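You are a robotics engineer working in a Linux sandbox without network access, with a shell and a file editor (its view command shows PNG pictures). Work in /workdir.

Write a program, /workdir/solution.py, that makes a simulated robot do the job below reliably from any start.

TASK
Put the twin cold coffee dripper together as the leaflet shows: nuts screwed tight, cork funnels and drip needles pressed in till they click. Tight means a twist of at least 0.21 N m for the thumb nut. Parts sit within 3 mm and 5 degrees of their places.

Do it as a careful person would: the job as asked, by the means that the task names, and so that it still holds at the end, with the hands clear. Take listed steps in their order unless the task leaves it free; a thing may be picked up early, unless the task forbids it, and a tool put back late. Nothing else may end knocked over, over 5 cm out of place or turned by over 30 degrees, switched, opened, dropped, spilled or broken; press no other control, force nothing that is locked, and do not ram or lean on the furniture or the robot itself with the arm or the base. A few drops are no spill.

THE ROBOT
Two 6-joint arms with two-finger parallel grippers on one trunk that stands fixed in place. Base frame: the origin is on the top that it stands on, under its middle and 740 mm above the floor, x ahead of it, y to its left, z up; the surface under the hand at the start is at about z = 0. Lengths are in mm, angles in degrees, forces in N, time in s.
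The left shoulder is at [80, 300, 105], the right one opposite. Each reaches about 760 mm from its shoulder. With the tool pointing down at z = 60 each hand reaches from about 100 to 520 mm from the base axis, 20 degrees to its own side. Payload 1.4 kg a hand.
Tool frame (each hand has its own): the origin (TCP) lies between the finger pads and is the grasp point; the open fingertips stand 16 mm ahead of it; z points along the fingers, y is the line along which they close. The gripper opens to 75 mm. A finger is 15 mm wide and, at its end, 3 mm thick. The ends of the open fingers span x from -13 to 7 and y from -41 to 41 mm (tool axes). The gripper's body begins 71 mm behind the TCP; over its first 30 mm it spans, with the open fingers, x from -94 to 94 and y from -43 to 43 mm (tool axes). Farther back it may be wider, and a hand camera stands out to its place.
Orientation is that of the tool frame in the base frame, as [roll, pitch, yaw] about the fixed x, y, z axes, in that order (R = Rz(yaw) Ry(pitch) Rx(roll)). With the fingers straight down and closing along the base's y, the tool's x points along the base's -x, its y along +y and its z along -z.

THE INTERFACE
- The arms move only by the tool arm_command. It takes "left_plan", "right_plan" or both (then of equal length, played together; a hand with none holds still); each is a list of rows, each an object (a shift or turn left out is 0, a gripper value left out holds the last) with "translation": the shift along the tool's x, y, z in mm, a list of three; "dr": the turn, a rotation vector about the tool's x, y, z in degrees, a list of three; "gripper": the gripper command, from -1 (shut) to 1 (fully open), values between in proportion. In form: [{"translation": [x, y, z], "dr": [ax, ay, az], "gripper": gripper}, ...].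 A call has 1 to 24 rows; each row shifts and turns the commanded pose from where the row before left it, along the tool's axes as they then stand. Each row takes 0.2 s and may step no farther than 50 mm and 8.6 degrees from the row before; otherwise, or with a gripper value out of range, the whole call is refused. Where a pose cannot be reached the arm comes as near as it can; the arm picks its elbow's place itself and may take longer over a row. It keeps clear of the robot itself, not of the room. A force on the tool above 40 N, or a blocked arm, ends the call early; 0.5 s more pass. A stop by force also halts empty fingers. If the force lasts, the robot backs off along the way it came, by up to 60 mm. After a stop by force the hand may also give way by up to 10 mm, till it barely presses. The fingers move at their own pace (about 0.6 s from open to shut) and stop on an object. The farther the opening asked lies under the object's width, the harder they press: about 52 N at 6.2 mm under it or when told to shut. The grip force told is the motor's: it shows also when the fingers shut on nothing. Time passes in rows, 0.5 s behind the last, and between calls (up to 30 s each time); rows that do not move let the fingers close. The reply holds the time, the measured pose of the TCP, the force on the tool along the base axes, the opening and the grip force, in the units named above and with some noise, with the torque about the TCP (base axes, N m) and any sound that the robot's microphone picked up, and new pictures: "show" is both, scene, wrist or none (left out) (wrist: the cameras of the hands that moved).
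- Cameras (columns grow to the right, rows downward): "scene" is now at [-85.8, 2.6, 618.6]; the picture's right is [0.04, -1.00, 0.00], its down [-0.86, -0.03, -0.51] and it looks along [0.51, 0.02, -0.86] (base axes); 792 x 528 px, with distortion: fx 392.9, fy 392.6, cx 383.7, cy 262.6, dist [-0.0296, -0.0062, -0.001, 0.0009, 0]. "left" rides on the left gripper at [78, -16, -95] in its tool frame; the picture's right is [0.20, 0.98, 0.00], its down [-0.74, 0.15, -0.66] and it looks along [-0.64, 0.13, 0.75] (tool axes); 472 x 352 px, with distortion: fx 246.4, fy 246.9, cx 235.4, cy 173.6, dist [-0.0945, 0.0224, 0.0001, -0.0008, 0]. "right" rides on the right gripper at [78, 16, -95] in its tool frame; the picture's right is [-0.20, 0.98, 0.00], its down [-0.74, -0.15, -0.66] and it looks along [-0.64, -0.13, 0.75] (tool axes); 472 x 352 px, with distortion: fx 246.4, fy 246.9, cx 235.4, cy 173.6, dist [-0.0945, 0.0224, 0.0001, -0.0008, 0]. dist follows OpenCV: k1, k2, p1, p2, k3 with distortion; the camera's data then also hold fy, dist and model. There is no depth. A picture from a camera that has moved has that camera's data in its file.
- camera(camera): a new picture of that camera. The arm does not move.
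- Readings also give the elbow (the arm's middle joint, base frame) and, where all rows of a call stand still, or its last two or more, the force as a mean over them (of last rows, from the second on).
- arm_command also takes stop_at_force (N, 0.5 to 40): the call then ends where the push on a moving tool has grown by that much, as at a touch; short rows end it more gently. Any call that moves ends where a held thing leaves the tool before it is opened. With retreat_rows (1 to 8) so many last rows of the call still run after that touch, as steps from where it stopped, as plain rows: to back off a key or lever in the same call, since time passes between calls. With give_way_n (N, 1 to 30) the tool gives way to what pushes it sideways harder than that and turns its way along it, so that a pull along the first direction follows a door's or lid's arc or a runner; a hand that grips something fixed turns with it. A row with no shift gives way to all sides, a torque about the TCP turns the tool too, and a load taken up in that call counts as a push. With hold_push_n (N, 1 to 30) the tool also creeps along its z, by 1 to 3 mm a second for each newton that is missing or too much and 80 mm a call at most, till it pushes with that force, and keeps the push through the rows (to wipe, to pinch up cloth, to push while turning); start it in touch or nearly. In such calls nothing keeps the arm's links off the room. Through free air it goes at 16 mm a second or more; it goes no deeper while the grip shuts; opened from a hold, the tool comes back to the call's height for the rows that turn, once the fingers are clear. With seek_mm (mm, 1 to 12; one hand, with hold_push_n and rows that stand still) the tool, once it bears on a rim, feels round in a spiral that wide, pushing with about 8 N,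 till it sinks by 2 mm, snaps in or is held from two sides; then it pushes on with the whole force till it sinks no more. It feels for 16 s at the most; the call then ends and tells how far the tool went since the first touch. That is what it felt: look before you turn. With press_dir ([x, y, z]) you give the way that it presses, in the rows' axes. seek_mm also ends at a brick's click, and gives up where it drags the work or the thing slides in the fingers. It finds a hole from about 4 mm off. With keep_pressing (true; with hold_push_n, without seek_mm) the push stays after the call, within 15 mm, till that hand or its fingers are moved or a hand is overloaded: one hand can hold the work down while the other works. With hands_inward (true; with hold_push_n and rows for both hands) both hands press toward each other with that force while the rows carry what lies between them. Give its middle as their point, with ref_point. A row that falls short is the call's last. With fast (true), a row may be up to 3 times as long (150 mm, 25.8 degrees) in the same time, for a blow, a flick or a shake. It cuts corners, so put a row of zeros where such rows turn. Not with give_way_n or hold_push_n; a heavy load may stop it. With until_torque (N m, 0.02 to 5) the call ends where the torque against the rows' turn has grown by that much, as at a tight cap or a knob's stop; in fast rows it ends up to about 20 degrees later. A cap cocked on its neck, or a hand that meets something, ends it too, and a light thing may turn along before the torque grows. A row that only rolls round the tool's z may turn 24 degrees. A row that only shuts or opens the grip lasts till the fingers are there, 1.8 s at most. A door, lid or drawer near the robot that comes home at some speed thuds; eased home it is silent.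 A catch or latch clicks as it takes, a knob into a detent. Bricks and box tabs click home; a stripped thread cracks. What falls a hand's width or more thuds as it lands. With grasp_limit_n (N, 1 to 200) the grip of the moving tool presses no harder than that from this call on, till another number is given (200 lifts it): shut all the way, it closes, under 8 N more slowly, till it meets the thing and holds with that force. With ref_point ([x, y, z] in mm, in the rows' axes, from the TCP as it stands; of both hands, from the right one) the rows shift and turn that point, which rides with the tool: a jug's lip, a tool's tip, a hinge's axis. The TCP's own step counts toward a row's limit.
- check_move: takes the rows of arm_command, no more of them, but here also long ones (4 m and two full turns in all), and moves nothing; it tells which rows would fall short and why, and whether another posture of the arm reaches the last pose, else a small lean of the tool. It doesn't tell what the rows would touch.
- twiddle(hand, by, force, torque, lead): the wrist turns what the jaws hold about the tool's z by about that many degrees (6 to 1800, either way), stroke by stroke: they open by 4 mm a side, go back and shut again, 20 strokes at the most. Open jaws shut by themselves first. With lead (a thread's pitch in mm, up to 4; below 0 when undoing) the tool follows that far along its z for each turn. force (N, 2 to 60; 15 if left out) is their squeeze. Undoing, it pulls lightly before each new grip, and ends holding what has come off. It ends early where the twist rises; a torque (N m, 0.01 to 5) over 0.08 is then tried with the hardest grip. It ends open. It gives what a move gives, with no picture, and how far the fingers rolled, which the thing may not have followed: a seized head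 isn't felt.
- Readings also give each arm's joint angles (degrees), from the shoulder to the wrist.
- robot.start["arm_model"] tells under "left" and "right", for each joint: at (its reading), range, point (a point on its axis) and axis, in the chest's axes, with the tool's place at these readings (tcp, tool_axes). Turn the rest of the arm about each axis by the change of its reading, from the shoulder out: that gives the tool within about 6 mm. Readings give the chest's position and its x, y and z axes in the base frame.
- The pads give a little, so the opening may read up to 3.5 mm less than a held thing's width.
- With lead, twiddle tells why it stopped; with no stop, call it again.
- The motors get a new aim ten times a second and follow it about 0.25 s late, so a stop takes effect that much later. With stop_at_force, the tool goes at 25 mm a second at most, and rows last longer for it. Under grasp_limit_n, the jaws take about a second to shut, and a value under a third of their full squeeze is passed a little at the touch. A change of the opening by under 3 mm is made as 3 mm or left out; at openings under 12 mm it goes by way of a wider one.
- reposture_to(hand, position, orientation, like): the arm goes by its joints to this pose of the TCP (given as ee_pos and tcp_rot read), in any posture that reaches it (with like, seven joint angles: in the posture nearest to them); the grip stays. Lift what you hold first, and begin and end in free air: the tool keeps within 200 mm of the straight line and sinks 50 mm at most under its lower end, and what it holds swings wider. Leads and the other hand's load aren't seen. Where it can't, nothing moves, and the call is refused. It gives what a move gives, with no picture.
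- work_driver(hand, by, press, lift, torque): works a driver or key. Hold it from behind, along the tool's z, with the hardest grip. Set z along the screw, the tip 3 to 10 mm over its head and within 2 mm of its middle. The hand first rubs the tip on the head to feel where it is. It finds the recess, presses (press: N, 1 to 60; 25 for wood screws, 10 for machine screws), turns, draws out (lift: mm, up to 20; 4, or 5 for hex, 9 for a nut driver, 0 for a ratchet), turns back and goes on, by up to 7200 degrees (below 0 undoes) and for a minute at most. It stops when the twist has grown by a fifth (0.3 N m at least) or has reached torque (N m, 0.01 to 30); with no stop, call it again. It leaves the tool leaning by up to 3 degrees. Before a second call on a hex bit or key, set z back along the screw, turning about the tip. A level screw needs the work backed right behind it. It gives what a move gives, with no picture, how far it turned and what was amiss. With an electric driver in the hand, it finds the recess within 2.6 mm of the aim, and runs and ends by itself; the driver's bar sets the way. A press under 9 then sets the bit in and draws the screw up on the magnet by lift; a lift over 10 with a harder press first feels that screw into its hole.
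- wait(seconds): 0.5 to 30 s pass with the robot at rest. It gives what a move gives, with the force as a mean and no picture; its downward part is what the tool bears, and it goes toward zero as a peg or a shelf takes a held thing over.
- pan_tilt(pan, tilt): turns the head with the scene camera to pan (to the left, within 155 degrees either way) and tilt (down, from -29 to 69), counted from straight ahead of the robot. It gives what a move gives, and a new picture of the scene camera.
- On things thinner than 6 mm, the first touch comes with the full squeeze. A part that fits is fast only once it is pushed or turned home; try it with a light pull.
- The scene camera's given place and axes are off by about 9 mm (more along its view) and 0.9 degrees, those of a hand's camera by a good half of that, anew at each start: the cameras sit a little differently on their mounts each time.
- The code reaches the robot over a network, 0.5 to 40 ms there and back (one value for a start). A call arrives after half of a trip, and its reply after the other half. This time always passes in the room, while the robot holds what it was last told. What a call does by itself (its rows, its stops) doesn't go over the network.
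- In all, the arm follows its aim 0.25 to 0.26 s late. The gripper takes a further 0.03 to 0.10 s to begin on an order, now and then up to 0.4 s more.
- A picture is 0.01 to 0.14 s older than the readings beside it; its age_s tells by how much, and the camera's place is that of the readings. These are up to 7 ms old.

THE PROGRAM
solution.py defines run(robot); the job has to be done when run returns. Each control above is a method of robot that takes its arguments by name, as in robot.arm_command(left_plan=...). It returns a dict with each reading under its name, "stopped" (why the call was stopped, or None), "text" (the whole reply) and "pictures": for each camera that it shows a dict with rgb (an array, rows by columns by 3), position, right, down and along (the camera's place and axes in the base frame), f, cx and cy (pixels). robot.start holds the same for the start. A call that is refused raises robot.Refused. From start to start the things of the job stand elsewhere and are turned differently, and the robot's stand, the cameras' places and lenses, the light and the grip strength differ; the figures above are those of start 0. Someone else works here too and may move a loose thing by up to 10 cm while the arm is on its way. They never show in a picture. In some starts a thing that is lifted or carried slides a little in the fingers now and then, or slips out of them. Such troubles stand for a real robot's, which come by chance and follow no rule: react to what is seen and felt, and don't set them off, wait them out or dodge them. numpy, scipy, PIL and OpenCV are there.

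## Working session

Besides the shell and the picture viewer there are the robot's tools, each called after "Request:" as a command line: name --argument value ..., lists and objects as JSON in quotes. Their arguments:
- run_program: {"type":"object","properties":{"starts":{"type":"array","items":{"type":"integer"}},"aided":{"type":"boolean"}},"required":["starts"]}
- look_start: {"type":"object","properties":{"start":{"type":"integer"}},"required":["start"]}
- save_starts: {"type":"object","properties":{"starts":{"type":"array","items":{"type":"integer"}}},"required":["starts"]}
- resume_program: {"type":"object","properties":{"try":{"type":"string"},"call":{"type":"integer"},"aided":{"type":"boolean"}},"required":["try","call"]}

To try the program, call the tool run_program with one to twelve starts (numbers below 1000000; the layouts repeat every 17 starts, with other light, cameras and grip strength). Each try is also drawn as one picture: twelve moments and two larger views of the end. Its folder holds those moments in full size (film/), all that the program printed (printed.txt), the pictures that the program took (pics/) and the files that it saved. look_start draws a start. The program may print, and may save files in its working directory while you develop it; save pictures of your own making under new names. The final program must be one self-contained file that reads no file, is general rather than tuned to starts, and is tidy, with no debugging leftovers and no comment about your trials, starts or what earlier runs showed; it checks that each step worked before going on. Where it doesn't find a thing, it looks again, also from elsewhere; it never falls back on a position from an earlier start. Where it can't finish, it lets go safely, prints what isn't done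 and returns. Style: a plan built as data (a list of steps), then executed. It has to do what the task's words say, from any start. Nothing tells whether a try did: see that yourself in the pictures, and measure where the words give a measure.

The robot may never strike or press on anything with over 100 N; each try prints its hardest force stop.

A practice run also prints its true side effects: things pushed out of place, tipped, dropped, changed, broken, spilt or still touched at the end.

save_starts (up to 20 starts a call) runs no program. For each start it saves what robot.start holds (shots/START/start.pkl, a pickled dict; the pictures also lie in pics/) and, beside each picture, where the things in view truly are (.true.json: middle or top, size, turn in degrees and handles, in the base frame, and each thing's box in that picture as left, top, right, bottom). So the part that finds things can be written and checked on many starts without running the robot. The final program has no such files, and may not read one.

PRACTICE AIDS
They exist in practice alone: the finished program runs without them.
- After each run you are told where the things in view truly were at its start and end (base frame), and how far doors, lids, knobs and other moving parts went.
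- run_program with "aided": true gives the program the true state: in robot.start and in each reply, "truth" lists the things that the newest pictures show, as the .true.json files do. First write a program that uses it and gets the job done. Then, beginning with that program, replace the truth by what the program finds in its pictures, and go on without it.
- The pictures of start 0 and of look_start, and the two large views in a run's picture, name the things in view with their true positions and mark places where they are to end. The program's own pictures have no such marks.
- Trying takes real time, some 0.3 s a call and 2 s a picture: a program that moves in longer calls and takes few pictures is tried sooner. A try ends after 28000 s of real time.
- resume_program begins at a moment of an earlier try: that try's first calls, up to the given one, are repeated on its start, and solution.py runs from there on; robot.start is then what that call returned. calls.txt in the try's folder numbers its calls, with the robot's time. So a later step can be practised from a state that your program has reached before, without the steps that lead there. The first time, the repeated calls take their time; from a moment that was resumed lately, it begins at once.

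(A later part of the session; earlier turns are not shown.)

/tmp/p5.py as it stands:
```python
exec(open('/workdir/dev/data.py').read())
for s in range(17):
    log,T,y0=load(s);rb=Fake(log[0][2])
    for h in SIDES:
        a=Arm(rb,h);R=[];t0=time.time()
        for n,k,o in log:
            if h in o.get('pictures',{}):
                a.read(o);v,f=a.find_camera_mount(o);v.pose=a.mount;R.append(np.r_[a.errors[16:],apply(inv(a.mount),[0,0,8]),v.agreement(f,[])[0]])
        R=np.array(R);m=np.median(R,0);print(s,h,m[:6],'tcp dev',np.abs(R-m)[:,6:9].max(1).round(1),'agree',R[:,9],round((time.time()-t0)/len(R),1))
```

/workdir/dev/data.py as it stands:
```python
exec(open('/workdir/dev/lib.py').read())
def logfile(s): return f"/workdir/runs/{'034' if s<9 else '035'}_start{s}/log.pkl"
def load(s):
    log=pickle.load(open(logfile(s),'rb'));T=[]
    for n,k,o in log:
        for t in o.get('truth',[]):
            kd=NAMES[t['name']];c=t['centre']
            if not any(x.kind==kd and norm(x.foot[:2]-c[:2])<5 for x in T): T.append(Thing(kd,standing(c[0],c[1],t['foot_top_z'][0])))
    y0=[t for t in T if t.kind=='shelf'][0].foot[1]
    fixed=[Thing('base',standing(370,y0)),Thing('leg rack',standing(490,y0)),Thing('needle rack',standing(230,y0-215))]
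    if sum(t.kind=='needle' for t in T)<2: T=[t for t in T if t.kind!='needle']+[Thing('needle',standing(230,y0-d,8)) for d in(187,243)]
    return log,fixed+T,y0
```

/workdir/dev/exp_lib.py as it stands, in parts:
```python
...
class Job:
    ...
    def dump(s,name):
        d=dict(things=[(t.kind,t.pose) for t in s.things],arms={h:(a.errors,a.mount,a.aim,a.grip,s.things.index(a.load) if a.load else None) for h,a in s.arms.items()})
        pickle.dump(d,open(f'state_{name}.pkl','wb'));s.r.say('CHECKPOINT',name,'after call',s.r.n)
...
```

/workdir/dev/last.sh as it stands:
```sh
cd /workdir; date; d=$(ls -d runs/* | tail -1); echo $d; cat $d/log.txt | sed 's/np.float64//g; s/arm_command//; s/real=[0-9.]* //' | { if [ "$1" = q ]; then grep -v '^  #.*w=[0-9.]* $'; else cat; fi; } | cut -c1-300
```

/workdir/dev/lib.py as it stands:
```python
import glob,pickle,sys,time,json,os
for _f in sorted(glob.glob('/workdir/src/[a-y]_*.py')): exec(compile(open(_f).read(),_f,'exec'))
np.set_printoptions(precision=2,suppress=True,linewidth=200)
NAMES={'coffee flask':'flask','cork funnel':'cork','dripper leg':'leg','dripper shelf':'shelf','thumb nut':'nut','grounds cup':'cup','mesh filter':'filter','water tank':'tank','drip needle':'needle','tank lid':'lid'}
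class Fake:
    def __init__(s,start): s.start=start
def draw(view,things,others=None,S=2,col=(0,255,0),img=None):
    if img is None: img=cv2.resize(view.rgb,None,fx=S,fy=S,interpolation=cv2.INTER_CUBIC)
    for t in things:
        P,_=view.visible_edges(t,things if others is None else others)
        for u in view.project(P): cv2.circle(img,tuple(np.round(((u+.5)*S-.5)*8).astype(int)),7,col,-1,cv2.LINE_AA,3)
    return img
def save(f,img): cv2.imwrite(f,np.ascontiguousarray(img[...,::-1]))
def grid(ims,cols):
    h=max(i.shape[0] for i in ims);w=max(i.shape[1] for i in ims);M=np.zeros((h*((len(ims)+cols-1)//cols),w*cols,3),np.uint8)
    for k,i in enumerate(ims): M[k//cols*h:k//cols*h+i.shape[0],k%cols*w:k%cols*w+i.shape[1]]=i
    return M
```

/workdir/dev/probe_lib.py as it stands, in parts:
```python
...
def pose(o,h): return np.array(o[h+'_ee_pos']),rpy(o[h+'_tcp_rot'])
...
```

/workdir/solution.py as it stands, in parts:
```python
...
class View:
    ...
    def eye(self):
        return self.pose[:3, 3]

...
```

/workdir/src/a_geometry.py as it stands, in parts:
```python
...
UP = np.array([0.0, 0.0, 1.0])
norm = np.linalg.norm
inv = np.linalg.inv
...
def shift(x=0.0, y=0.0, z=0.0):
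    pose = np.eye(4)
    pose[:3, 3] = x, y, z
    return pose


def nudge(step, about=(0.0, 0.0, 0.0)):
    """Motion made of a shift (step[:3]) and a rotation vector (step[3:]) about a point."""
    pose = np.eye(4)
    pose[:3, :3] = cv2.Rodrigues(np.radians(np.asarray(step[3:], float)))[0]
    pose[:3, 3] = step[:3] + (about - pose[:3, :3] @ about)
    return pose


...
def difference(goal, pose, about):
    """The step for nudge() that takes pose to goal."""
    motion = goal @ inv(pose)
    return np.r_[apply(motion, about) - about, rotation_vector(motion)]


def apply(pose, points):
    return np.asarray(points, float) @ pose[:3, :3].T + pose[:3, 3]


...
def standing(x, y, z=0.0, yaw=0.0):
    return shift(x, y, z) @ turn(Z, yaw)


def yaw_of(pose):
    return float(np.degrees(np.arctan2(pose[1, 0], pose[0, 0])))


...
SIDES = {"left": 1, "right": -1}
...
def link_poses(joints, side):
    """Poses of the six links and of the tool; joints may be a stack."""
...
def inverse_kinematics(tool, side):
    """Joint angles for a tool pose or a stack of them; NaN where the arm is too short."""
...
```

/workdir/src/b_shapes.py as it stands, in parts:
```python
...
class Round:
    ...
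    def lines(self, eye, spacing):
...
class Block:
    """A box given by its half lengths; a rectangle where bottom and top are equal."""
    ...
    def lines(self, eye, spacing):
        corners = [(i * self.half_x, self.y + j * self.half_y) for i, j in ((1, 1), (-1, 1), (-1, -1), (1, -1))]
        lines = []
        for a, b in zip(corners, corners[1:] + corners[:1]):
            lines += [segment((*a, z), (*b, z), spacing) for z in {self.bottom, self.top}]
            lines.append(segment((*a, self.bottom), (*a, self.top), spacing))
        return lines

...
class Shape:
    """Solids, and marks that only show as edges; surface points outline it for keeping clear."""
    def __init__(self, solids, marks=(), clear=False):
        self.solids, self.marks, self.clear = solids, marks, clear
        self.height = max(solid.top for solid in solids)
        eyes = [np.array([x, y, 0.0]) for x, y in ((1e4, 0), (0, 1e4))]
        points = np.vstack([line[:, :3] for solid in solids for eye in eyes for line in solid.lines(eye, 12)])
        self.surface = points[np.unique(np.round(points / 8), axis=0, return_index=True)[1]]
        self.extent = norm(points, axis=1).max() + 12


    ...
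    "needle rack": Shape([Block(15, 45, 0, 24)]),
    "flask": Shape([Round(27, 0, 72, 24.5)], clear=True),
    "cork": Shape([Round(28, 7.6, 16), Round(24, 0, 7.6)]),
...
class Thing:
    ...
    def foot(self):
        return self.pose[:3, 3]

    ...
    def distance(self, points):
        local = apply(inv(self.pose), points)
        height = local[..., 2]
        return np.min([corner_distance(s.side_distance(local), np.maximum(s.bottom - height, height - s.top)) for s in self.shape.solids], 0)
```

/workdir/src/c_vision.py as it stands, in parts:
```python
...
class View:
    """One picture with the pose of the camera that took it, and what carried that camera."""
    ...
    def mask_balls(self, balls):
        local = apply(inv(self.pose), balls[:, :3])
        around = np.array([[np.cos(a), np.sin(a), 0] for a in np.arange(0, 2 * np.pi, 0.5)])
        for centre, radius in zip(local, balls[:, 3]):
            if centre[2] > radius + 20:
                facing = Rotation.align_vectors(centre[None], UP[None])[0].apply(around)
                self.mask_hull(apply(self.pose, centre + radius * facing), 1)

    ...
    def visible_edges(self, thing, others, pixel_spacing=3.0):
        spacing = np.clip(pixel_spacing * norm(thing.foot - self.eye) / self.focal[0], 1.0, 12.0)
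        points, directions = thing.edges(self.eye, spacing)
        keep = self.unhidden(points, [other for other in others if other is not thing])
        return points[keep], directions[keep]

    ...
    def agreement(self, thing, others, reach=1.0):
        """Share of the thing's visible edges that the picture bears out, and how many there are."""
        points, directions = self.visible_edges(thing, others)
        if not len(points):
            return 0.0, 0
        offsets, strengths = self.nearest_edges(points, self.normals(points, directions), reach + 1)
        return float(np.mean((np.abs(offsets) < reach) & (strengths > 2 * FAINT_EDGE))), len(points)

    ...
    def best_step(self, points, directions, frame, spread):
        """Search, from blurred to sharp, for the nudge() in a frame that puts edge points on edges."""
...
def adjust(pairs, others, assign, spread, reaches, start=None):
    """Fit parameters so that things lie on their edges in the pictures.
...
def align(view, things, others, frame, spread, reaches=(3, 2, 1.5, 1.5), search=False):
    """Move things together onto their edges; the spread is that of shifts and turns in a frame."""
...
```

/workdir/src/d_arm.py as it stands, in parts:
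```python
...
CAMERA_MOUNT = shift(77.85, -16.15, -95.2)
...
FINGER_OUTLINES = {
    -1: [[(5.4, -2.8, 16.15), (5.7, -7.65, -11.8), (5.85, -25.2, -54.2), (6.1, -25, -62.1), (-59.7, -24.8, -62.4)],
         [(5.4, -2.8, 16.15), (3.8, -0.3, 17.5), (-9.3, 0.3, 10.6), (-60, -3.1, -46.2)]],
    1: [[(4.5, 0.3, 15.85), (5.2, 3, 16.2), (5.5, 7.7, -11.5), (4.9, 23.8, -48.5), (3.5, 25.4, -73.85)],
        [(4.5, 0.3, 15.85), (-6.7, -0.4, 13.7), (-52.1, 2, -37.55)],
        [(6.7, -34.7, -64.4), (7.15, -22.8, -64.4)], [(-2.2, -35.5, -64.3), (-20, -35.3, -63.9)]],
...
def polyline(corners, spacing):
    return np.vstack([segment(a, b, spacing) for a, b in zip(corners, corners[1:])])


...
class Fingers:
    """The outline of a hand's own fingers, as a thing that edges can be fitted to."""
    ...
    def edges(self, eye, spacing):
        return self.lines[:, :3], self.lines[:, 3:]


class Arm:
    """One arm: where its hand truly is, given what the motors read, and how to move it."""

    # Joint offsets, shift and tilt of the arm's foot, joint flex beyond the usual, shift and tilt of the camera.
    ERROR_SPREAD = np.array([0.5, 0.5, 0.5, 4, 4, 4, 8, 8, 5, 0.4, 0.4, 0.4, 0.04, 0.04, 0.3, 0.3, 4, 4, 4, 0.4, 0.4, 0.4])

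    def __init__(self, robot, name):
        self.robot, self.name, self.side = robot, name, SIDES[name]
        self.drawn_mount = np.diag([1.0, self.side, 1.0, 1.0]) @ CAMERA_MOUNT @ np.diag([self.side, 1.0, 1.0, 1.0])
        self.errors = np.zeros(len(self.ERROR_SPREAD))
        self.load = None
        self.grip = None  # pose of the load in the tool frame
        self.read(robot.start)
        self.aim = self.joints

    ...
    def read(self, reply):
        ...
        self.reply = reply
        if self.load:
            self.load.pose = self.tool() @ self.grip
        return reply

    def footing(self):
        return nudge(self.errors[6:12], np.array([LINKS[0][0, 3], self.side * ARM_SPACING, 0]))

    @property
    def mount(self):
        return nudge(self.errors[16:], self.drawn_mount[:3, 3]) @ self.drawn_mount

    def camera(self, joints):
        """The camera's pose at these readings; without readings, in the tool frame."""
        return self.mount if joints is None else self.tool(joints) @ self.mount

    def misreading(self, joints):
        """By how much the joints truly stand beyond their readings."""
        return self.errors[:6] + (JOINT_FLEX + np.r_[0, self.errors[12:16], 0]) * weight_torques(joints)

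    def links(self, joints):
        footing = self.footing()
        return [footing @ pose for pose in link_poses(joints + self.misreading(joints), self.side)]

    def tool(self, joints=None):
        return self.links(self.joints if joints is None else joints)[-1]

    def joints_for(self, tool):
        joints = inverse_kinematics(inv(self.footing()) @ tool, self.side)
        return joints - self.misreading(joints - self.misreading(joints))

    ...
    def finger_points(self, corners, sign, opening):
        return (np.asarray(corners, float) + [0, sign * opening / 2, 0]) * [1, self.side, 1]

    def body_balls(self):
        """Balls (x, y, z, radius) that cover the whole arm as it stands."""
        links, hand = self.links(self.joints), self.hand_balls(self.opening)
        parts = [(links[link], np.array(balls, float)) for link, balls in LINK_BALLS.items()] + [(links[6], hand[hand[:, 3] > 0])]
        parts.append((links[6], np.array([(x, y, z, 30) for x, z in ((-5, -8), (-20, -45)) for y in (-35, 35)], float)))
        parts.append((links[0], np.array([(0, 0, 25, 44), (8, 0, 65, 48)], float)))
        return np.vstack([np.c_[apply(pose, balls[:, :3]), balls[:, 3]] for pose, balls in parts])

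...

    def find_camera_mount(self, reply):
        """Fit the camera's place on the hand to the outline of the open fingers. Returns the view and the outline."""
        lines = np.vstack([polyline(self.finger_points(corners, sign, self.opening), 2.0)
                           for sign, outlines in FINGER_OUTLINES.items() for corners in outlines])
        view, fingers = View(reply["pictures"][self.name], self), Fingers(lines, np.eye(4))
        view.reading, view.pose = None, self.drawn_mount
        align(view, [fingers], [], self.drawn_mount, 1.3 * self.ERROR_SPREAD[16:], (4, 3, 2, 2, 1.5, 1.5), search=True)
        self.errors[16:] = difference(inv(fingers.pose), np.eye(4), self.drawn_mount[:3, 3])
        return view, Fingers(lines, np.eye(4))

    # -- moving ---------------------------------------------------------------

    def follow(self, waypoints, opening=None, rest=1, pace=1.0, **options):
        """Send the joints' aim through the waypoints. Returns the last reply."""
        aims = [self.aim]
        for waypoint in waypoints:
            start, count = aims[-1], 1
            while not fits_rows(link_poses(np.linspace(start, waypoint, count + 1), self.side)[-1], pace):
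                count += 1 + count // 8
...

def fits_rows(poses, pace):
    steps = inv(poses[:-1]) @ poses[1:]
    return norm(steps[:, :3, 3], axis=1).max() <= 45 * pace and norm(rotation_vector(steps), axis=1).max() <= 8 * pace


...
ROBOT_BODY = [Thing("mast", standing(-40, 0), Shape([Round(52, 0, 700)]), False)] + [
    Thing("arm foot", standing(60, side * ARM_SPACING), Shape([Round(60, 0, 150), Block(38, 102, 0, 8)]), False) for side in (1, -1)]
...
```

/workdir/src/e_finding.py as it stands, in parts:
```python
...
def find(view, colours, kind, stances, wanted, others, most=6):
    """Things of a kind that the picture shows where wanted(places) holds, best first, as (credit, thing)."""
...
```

View /tmp/m.png

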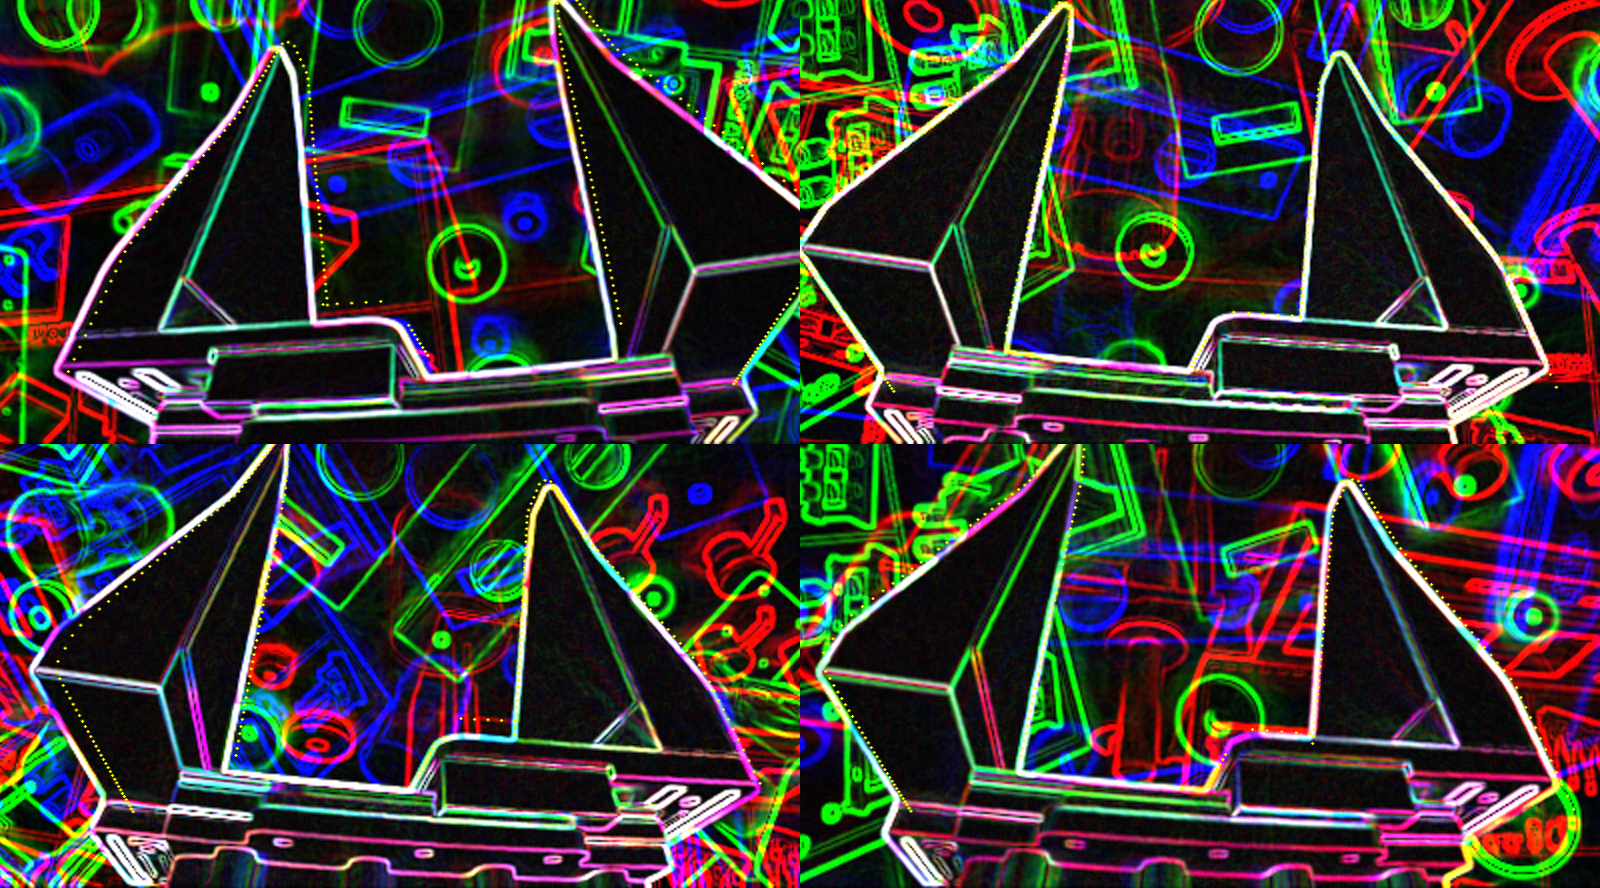

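```bash
cd /workdir && cat > /tmp/p7.py <<'EOF'
exec(open('/workdir/dev/data.py').read())
log,T,y0=load(8);rb=Fake(log[0][2]);a=Arm(rb,'right');o=[o for n,k,o in log if 'right' in o.get('pictures',{})][1];a.read(o)
v,f=a.find_camera_mount(o);print(a.errors[16:]);v.pose=a.mount;print(v.agreement(f,[]))
for i in range(4):
    print(align(v,[f],[],v.pose,[5,5,5,.5,.5,.5],(8,6,4,3,2)),v.agreement(f,[]))
f.pose=np.eye(4);v.pose=a.drawn_mount;P,D=v.visible_edges(f,[]);print(len(P),v.best_step(P,D,v.pose,np.array([5,5,5,.5,.5,.5])))
print(np.linalg.det(a.drawn_mount[:3,:3]), np.linalg.det(CAMERA_MOUNT[:3,:3]))
EOF
python3 /tmp/p7.py
```

```text
[ 0.65  3.68 -3.15  1.87 -0.52  2.21]
(0.09259259259259259, 216)
(array([-4.24,  0.14, -4.34, -0.51,  0.78,  0.58]), array([1.07, 0.8 , 0.34, 0.35, 0.4 , 0.31])) (0.09259259259259259, 216)
(array([-4.24,  0.14, -4.34, -0.51,  0.78,  0.58]), array([1.07, 0.8 , 0.34, 0.35, 0.4 , 0.31])) (0.09259259259259259, 216)
(array([-4.24,  0.14, -4.34, -0.51,  0.78,  0.58]), array([1.07, 0.8 , 0.34, 0.35, 0.4 , 0.31])) (0.09259259259259259, 216)
(array([-4.24,  0.14, -4.34, -0.51,  0.78,  0.58]), array([1.07, 0.8 , 0.34, 0.35, 0.4 , 0.31])) (0.09259259259259259, 216)
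216 [ 1.09 -0.78  1.19 -0.11 -0.08  0.18]
1.0 1.0
```

```bash
cd /workdir && python3 - <<'EOF'
p='src/d_arm.py';s=open(p).read()
s=s.replace("        return self.lines[:, :3], self.lines[:, 3:]\n","        return apply(self.pose, self.lines[:, :3]), self.lines[:, 3:] @ self.pose[:3, :3].T\n")
open(p,'w').write(s)
EOF
python3 /tmp/p5.py | cut -c1-170 | awk 'NR%2==1 || NR>16'
```

```text
0 left [ 2.79  1.82 -3.8   0.15  0.45  0.02] tcp dev [0.  0.  0.  0.1 0.  0.  0. ] agree [0.95 0.98 0.94 0.95 0.94 0.93 0.94] 0.3
1 left [-2.38 -0.73  2.19 -0.08  0.21 -0.12] tcp dev [0. 0. 0. 0. 0.] agree [0.93 0.93 0.9  0.93 0.92] 0.2
2 left [-3.46 -3.07 -1.48 -0.19  0.03  0.01] tcp dev [0. 0. 0. 0. 0. 0. 0.] agree [0.94 0.94 0.91 0.9  0.94 0.94 0.93] 0.2
3 left [ 8.65  2.63 -2.44 -0.19  0.39 -0.32] tcp dev [0.1 0.  0.1 0.1 0.  0. ] agree [0.95 0.96 0.95 0.89 0.95 0.92] 0.2
4 left [ 3.19 -1.82 -1.7  -0.06 -0.16  0.42] tcp dev [0.  0.  0.  0.  0.  0.1 0.1] agree [0.96 0.95 0.92 0.94 0.9  0.93 0.92] 0.3
5 left [ 9.48 -1.28 -7.89  0.14 -0.19  0.28] tcp dev [0.2 0.  0.1 0.1 0.1 0.  0. ] agree [0.94 0.92 0.93 0.91 0.89 0.91 0.91] 0.3
6 left [ 0.79 -0.7  -6.11 -0.41 -0.03  0.15] tcp dev [0.1 0.1 0.  0.  0.  0.1 0. ] agree [0.92 0.94 0.94 0.94 0.94 0.94 0.95] 0.3
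7 left [-1.26 -3.25 -0.81  0.01 -0.58 -0.44] tcp dev [0.  0.  0.1 0.  0.  0.  0. ] agree [0.93 0.94 0.89 0.92 0.94 0.94 0.92] 0.3
8 left [ 2.25 -1.89 -4.6  -0.61 -0.07  0.46] tcp dev [0. 0. 0. 0. 0. 0. 0.] agree [0.93 0.93 0.94 0.94 0.93 0.93 0.93] 0.2
8 right [ 0.17 -0.97 -1.45  0.04  0.21 -0.16] tcp dev [0.  0.1 0.  0.1 0.  0.1 0. ] agree [0.95 0.94 0.95 0.95 0.94 0.96 0.93] 0.2
9 left [  4.88  -0.83 -11.66   0.1    0.2   -0.  ] tcp dev [0.1 0.1 0.1 0.  0.  0.  0.1] agree [0.93 0.89 0.93 0.88 0.92 0.91 0.93] 0.2
9 right [-0.37  5.49 -5.78 -0.09 -0.11 -0.34] tcp dev [0.1 0.1 0.1 0.1 0.1 0.1] agree [0.93 0.94 0.89 0.88 0.9  0.89] 0.3
10 left [-3.02 -3.17  1.05 -0.2   0.09  0.36] tcp dev [0. 0. 0. 0. 0. 0. 0.] agree [0.95 0.95 0.94 0.94 0.91 0.95 0.94] 0.3
10 right [ 3.61  0.95 -2.8  -0.11  0.1  -0.13] tcp dev [0.1 0.1 0.  0.1 0.  0. ] agree [0.93 0.91 0.92 0.92 0.92 0.92] 0.3
11 left [-3.75  2.99  0.3  -0.15  0.01  0.1 ] tcp dev [0.  0.  0.  0.1 0.  0.  0. ] agree [0.95 0.94 0.94 0.95 0.94 0.94 0.93] 0.3
11 right [ 3.07  2.26 -8.8  -0.15 -0.36 -0.26] tcp dev [0. 0. 0. 0. 0. 0. 0.] agree [0.95 0.91 0.94 0.94 0.91 0.94 0.92] 0.2
12 left [ 8.55 -5.14 -7.85 -0.46 -0.08  0.46] tcp dev [0.1 0.  0.1 0.1 0.  0.1 0.1] agree [0.94 0.94 0.9  0.95 0.93 0.94 0.94] 0.2
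12 right [ 7.27  2.34 -7.   -0.31  0.06 -0.58] tcp dev [0.  0.1 0.  0.1 0.1 0.  0. ] agree [0.93 0.92 0.89 0.94 0.95 0.96 0.94] 0.2
13 left [-5.22  4.19  4.06 -0.4  -0.01  0.04] tcp dev [0.  0.  0.1 0.  0.1 0.  0. ] agree [0.97 0.95 0.95 0.91 0.9  0.96 0.97] 0.2
13 right [ 2.56  3.55 -4.4   0.07 -0.01 -0.13] tcp dev [0.1 0.1 0.1 0.1 0.1 0.1 0.1] agree [0.94 0.92 0.92 0.88 0.92 0.93 0.95] 0.2
14 left [-0.48 -4.67  6.37 -0.26 -0.33 -0.3 ] tcp dev [0.1 0.1 0.1 0.1 0.  0.  0. ] agree [0.93 0.92 0.91 0.92 0.93 0.87 0.93] 0.1
14 right [ 2.57 -5.2  -5.45 -0.17 -0.68 -0.24] tcp dev [0.  0.1 0.  0.1 0.1 0.  0. ] agree [0.96 0.91 0.94 0.92 0.96 0.94 0.97] 0.1
15 left [ 4.83  2.31 -2.59  0.55 -0.27 -0.43] tcp dev [0.  0.  0.  0.  0.  0.1 0. ] agree [0.93 0.94 0.9  0.92 0.95 0.94 0.95] 0.1
15 right [-2.81  0.81  1.44  0.08 -0.07 -0.33] tcp dev [0. 0. 0. 0. 0. 0. 0.] agree [0.95 0.91 0.93 0.95 0.96 0.95 0.95] 0.2
16 left [ 1.66 -1.59 -6.8   0.14  0.07  0.05] tcp dev [0.1 0.1 0.1 0.  0.  0.  0. ] agree [0.94 0.94 0.92 0.9  0.93 0.96 0.93] 0.2
16 right [ 1.08  4.38 -4.17  0.13  0.04  0.11] tcp dev [0.  0.1 0.  0.1 0.  0.  0. ] agree [0.94 0.94 0.95 0.88 0.95 0.95 0.94] 0.2
```

```bash
cd /workdir && python3 - <<'EOF'
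p='src/d_arm.py';s=open(p).read()
s=s.replace("joint flex beyond the usual, shift and tilt of the camera.","joint flex beyond the usual, shift of the hand.")
s=s.replace("0.04, 0.04, 0.3, 0.3, 4, 4, 4, 0.4, 0.4, 0.4])","0.04, 0.04, 0.3, 0.3, 3, 3, 3])")
s=s.replace("self.drawn_mount = np.diag","self.mount = np.diag")
a=s.index('    @property\n    def mount');b=s.index('    def misreading(')
s=s[:a]+'''    def camera(self, joints):
        return self.tool(joints) @ self.mount

'''+s[b:]
s=s.replace('''        return [footing @ pose for pose in link_poses(joints + self.misreading(joints), self.side)]
''','''        links = [footing @ pose for pose in link_poses(joints + self.misreading(joints), self.side)]
        return links[:6] + [links[6] @ shift(*self.errors[16:])]
''')
s=s.replace("inverse_kinematics(inv(self.footing()) @ tool, self.side)","inverse_kinematics(inv(self.footing()) @ tool @ shift(*-self.errors[16:]), self.side)")
a=s.index('    def find_camera_mount');b=s.index('    # -- moving')
s=s[:a]+'''    def find_camera_mount(self, reply):
        """Fit the camera's place on the hand to the outline of the open fingers; tells whether that worked."""
        lines = np.vstack([polyline(self.finger_points(corners, sign, self.opening), 2.0)
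                           for sign, outlines in FINGER_OUTLINES.items() for corners in outlines])
        view, fingers = View(reply["pictures"][self.name]), Fingers(lines, np.eye(4))
        view.pose = self.mount
        align(view, [fingers], [], self.mount, [5, 5, 5, 0.4, 0.4, 0.4], (4, 3, 2, 2, 1.5, 1.5), search=True)
        found = view.agreement(fingers, [])[0] > 0.75
        if found:
            self.mount = inv(fingers.pose) @ self.mount
        return found

'''+s[b:]
s=s.replace('''def fits_rows(''','''class Head:
    """The scene camera on its mast."""

    ERROR_SPREAD = np.array([6, 6, 8, 0.5, 0.5, 0.5])  # shift and tilt of the camera on its mount

    def __init__(self, robot, arms):
        self.robot, self.arms = robot, arms
        self.errors = np.zeros(6)

    def camera(self, told):
        return told @ nudge(self.errors)

    def view(self, reply):
        view = View(reply["pictures"]["scene"], self)
        view.pose = self.camera(view.reading)
        for arm in self.arms:
            view.mask_balls(arm.body_balls() + [0, 0, 0, 8])
        return view

    def look(self, pan, tilt=55.0):
        return self.view(self.robot.pan_tilt(pan=float(np.clip(pan, -80, 80)), tilt=tilt))


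def fits_rows(''')
open(p,'w').write(s)
p='src/b_shapes.py';s=open(p).read()
s=s.replace('''        self.extent =''','''        self.round = all(isinstance(solid, Round) for solid in solids)
        self.extent =''')
s=s.replace('''    "flask": Shape(''','''    "shelf rest": Shape([Block(34, 112, 0, 12)]),
    "flask": Shape(''')
open(p,'w').write(s)
EOF
cat > src/f_survey.py <<'EOF'


# ---------------------------------------------------------------------------
# What stands where
# ---------------------------------------------------------------------------
# Things that lie ready in a fixed arrangement: the height at which each stands, and what it holds.
FIXTURES = {
    "base": (0, []),
    "shelf": (12, []),
    "leg rack": (0, [("leg", shift(0, side * 50, 4)) for side in (1, -1)]),
    "needle rack": (0, [("needle", shift(0, side * 28, 8)) for side in (1, -1)]),
}
LOOSE_KINDS = ("tank", "cork", "filter", "lid", "nut", "cup", "flask")
SURE = {"cup": 0.5, "flask": 0.33, "tank": 0.42}  # credit from which a find counts; 0.6 for other kinds
VIEW_WOBBLE = [0.6, 0.6, 0.6, 0.12, 0.12, 0.12]  # how far one view may be from what its carrier tells


def sure(kind):
    return SURE.get(kind, 0.6)


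def vacant(places, things, gap):
    """Which places on the table are at least so far from the things."""
    free = np.ones(len(places), bool)
    for thing in things:
        free &= thing.distance(places * [1, 1, 0] + UP * (thing.foot[2] + 0.6 * thing.shape.height)) > gap
    return free


def fit_together(views, things, carriers, reaches, move_things=True):
    """Fit the errors of the cameras' carriers, and the places of the things, to all the views at once."""
    poses = [thing.pose for thing in things]
    freedoms = [[15, 15] + [2] * (not thing.shape.round) for thing in things] if move_things else []
    spreads = [carrier.ERROR_SPREAD for carrier in carriers] + [VIEW_WOBBLE] * len(views) + freedoms
    ends = np.cumsum([len(spread) for spread in spreads])
    last = [None] * len(spreads)

    def assign(values):
        parts = np.split(values, ends[:-1])
        changed = [not np.array_equal(part, old) for part, old in zip(parts, last)]
        last[:] = parts
        for carrier, errors in zip(carriers, parts):
            carrier.errors = errors
        for k, view in enumerate(views, len(carriers)):
            if changed[k] or any(changed[:len(carriers)]):
                view.pose = view.carrier.camera(view.reading) @ nudge(parts[k])
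        for k, (thing, pose, _) in enumerate(zip(things, poses, freedoms), len(carriers) + len(views)):
            if changed[k]:
                thing.pose = pose @ standing(*parts[k][:2], 0, *parts[k][2:])

    start = np.zeros(ends[-1])
    start[:ends[len(carriers) - 1]] = np.concatenate([carrier.errors for carrier in carriers])
    pairs = [(view, thing) for view in views for thing in things if len(view.visible_edges(thing, things)[0]) > 10]
    if pairs:
        adjust(pairs, things, assign, np.concatenate(spreads), reaches, start)


def overall_agreement(view, things):
    """The share of all the things' edges that a view bears out."""
    shares, counts = np.transpose([view.agreement(thing, things) for thing in things])
    return shares @ counts / max(counts.sum(), 150)


def locate_camera(view, things, target, spread):
    """Correct the pose of a view by the things that it shows, which lie around a target."""
    poses = [thing.pose for thing in things]
    frame = shift(*target - view.eye) @ view.pose
    step, _ = align(view, things, things, frame, spread, (5, 4, 3, 2), search=True)
    for thing, pose in zip(things, poses):
        thing.pose = pose
    view.pose = inv(frame @ nudge(step) @ inv(frame)) @ view.pose


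def calibrate(arm, views):
    """Set an arm's errors so that they explain where its camera was found to be."""
    def misfit(errors):
        arm.errors = errors
        offs = [difference(view.pose, arm.camera(view.reading), view.eye + 300 * view.pose[:3, 2]) for view in views]
        return np.r_[(np.array(offs) / [2, 2, 2, 0.5, 0.5, 0.5]).ravel(), errors / arm.ERROR_SPREAD]

    arm.errors = least_squares(misfit, arm.errors, max_nfev=8).x


class World:
    """The things on the table, as far as they have been seen."""

    def __init__(self):
        self.things = []
        self.hints = []  # (credit, thing) of doubtful finds

    def of_kind(self, kind):
        return [thing for thing in self.things if thing.kind == kind]

    @property
    def base(self):
        return self.of_kind("base")[0]

    def missing(self):
        return [kind for kind in LOOSE_KINDS if len(self.of_kind(kind)) < 2]

    def near_base(self, places):
        return np.abs(apply(inv(self.base.pose), places)[:, 1]) < 500

    def find_fixtures(self, view):
        """Add the fixtures that a scene view shows; tells whether all are known now."""
        colours = view.colours(self.things)
        for kind, (z, contents) in FIXTURES.items():
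            if self.of_kind(kind):
                continue
            if kind == "base":
                yaws, wanted = np.arange(-45, 46, 3.0), on_table
            else:
                yaws = yaw_of(self.base.pose) + np.arange(-24, 25, 3.0)
                wanted = lambda places: self.near_base(places) & vacant(places, self.things, 15)
            finds = find(view, colours, kind, [standing(0, 0, z, yaw) for yaw in yaws], wanted, self.things, most=3)
            if not finds or finds[0][0] < 0.5:
                return False
            fixture = finds[0][1]
            self.things += [fixture] + [Thing(name, fixture.pose @ place) for name, place in contents]
        return True

    def find_missing(self, view):
        """Add the loose things that a view shows and that are not known yet."""
        colours = view.colours(self.things) if self.missing() else None
        for kind in self.missing():
            wanted = lambda places: self.near_base(places) & vacant(places, self.things + ROBOT_BODY, 12)
            for score, thing in find(view, colours, kind, [np.eye(4)], wanted, self.things):
                if not vacant(thing.foot[None], self.things, 12)[0]:
                    continue
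                if score > sure(kind) and kind in self.missing():
                    self.things.append(thing)
                elif score > 0.5 * sure(kind):
                    self.hints.append((score / sure(kind), thing))
EOF
cat > dev/t4.py <<'EOF'
exec(open('/workdir/dev/data.py').read())
out={}
for s in map(int,sys.argv[1:]):
    log,T,y0=load(s);rb=Fake(log[0][2]);arms={h:Arm(rb,h) for h in SIDES};head=Head(rb,list(arms.values()));t0=time.time()
    for a in arms.values(): assert a.find_camera_mount(rb.start)
    W=World();SV=[];V={h:[] for h in arms}
    for n,k,o in log[1:]:
        if 'left_ee_pos' in o:
            for a in arms.values(): a.read(o)
        if n in('camera','pan_tilt'): SV.append(head.view(o))
        elif n=='arm_command':
            for h in o.get('pictures',{}): V[h].append(arms[h].view(o))
    v=SV[0];ok=W.find_fixtures(v);t1=time.time();W.find_missing(v);m0=W.missing();fit_together([v],W.things,[head],(3,2,1.5));t2=time.time()
    ag=[]
    for h,a in arms.items():
        done=[]
        for w in V[h][:3]:
            w.pose=a.camera(w.reading);tg=W.base.foot+[0,0,20]
            locate_camera(w,W.things,tg,[9,9,6,1.5,1.5,1.5] if done else [26,26,14,4,4,4]);ag.append(overall_agreement(w,W.things))
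            if ag[-1]>.3: done.append(w);calibrate(a,done)
        a.done=done
    t3=time.time();VV=[v]+sum([a.done for a in arms.values()],[])
    fit_together(VV,W.things,[head,*arms.values()],(4,3,2,2,1.5,1.5));t4=time.time()
    ag2=[overall_agreement(w,W.things) for w in VV]
    G=W.base.pose@inv(T[0].pose);E=[]
    for t in W.things:
        d=[norm(apply(inv(G),t.foot)-x.foot) for x in T if x.kind==t.kind]
        E.append(min(d) if d else 99)
    E=np.array(E)
    res=[]
    for h,a in arms.items():
        for w in V[h][3:]:
            w.pose=p=a.camera(w.reading);tg=w.eye+w.pose[:3,2]*200;locate_camera(w,W.things,tg,[4,4,4,.7,.7,.7]);d=difference(w.pose,p,tg);res.append((round(norm(d[:3]),1),round(norm(d[3:]),1)))
    print(s,ok,m0,'ag',np.array(ag),np.array(ag2),'\n   base',difference(W.base.pose,T[0].pose,T[0].foot)[[0,1,5]],'err',np.median(E).round(1),[(t.kind,t.foot[:2].round().tolist(),e.round()) for t,e in zip(W.things,E) if e>2.5],'\n   res',np.array(res).T.tolist(),'tool',[a.errors[16:] for a in arms.values()],'t',np.diff([t0,t1,t2,t3,t4]).round(1),flush=True)
    out[s]=dict(arms={h:(a.errors,a.mount) for h,a in arms.items()},head=head.errors,things=[(t.kind,t.pose) for t in W.things])
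    pickle.dump(out[s],open(f'/workdir/dev/surv{s}.pkl','wb'))
EOF
export OMP_NUM_THREADS=1 OPENBLAS_NUM_THREADS=1; (python3 dev/t4.py 0 1 2 3 > /tmp/a.txt 2>&1 &); python3 dev/t4.py 4 5 6 7 > /tmp/b.txt 2>&1; sleep 5; cat /tmp/a.txt /tmp/b.txt | sed 's/np.float64//g; s/array//g'
```

```text
0 True ['cup'] ag [0.86 0.88 0.86 0.83 0.85 0.89] [0.84 0.88 0.9  0.85 0.84 0.91 0.88] 
   base [ 2.24  3.23 -0.6 ] err 0.6 [('cork', [470.0, -267.0], (519.0)), ('nut', [312.0, 235.0], (108.0))] 
   res [[1.9, 2.6, 1.8, 2.8, 4.2, 2.5], [0.2, 0.1, 0.4, 0.4, 0.3, 0.5]] tool [([ 0.13, -0.16,  0.09]), ([0.11, 0.06, 1.01])] t [5.3 1.3 2.3 1.4]
1 True ['nut'] ag [0.8  0.8  0.81 0.77 0.85 0.81] [0.83 0.83 0.81 0.82 0.81 0.89 0.81] 
   base [-5.92 -2.72  0.01] err 0.5 [('nut', [187.0, 251.0], (50.0))] 
   res [[1.5, 2.8, 2.9, 0.7], [0.3, 0.3, 0.4, 0.2]] tool [([-0.33,  0.21, -0.83]), ([-0.36, -0.14,  1.59])] t [5.  1.3 2.2 1.6]
2 True ['flask'] ag [0.83 0.86 0.89 0.83 0.88 0.87] [0.82 0.87 0.87 0.9  0.83 0.89 0.85] 
   base [-1.62 -0.31 -0.  ] err 0.5 [('nut', [164.0, -22.0], (433.0))] 
   res [[1.3, 0.6, 1.7, 2.3, 0.4, 1.8], [0.3, 0.1, 0.4, 0.4, 0.4, 0.4]] tool [([-0.05, -0.1 , -0.27]), ([-0.35,  0.72, -0.85])] t [6.3 1.5 2.3 1.4]
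3 True ['nut'] ag [0.85 0.88 0.82 0.84 0.85 0.88] [0.85 0.86 0.89 0.87 0.84 0.86 0.91] 
   base [0.73 2.89 0.15] err 0.6 [] 
   res [[2.3, 2.5, 3.5, 3.3, 3.1], [0.6, 0.3, 0.1, 0.5, 0.4]] tool [([0.19, 0.28, 0.21]), ([ 2.17,  0.21, -2.86])] t [5.4 1.2 2.2 1.3]
4 True [] ag [0.81 0.78 0.74 0.82 0.85 0.86] [0.87 0.85 0.81 0.75 0.85 0.9  0.87] 
   base [4.42 7.3  0.43] err 0.6 [('cork', [304.0, -340.0], (431.0)), ('nut', [356.0, 145.0], (206.0))] 
   res [[1.9, 1.5, 1.2, 1.0, 2.2], [0.2, 0.1, 0.2, 0.4, 0.4]] tool [([ 0.18, -0.23,  0.42]), ([-0.34,  0.66,  1.96])] t [4.5 1.2 2.4 1.5]
5 True ['filter', 'nut', 'cup', 'flask'] ag [0.83 0.87 0.79 0.83 0.81 0.84] [0.88 0.84 0.9  0.83 0.83 0.84 0.88] 
   base [  2.66 -10.72  -0.37] err 0.5 [('nut', [232.0, 434.0], (263.0))] 
   res [[0.9, 2.3, 2.5, 2.2, 2.2, 3.1], [0.6, 0.4, 0.5, 0.6, 0.6, 0.5]] tool [([ 0.06, -0.13, -1.38]), ([ 1.83,  0.36, -0.74])] t [5.1 1.2 2.2 1.4]
6 True ['cup', 'flask'] ag [0.8  0.83 0.84 0.84 0.9  0.85] [0.86 0.83 0.85 0.87 0.88 0.94 0.85] 
   base [ 9.06  0.37 -0.03] err 0.5 [('tank', [641.0, -536.0], (3.0)), ('nut', [241.0, -29.0], (75.0))] 
   res [[1.9, 0.7, 1.4, 0.4, 4.0, 1.8], [0.5, 0.2, 0.3, 0.6, 0.5, 0.8]] tool [([ 1.28,  0.14, -1.  ]), ([0.37, 0.25, 0.61])] t [4.2 1.1 2.2 1.4]
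7 True ['filter', 'cup', 'flask'] ag [0.82 0.86 0.79 0.76 0.77 0.78] [0.87 0.86 0.9  0.84 0.78 0.82 0.83] 
   base [-13.13   6.37  -0.12] err 0.5 [] 
   res [[3.3, 2.1, 2.0, 3.0, 3.6, 2.6], [0.6, 0.4, 0.5, 0.3, 0.5, 0.3]] tool [([ 0.19, -0.12, -1.08]), ([-0.17, -0.42,  0.69])] t [4.9 1.1 2.2 1.3]
```

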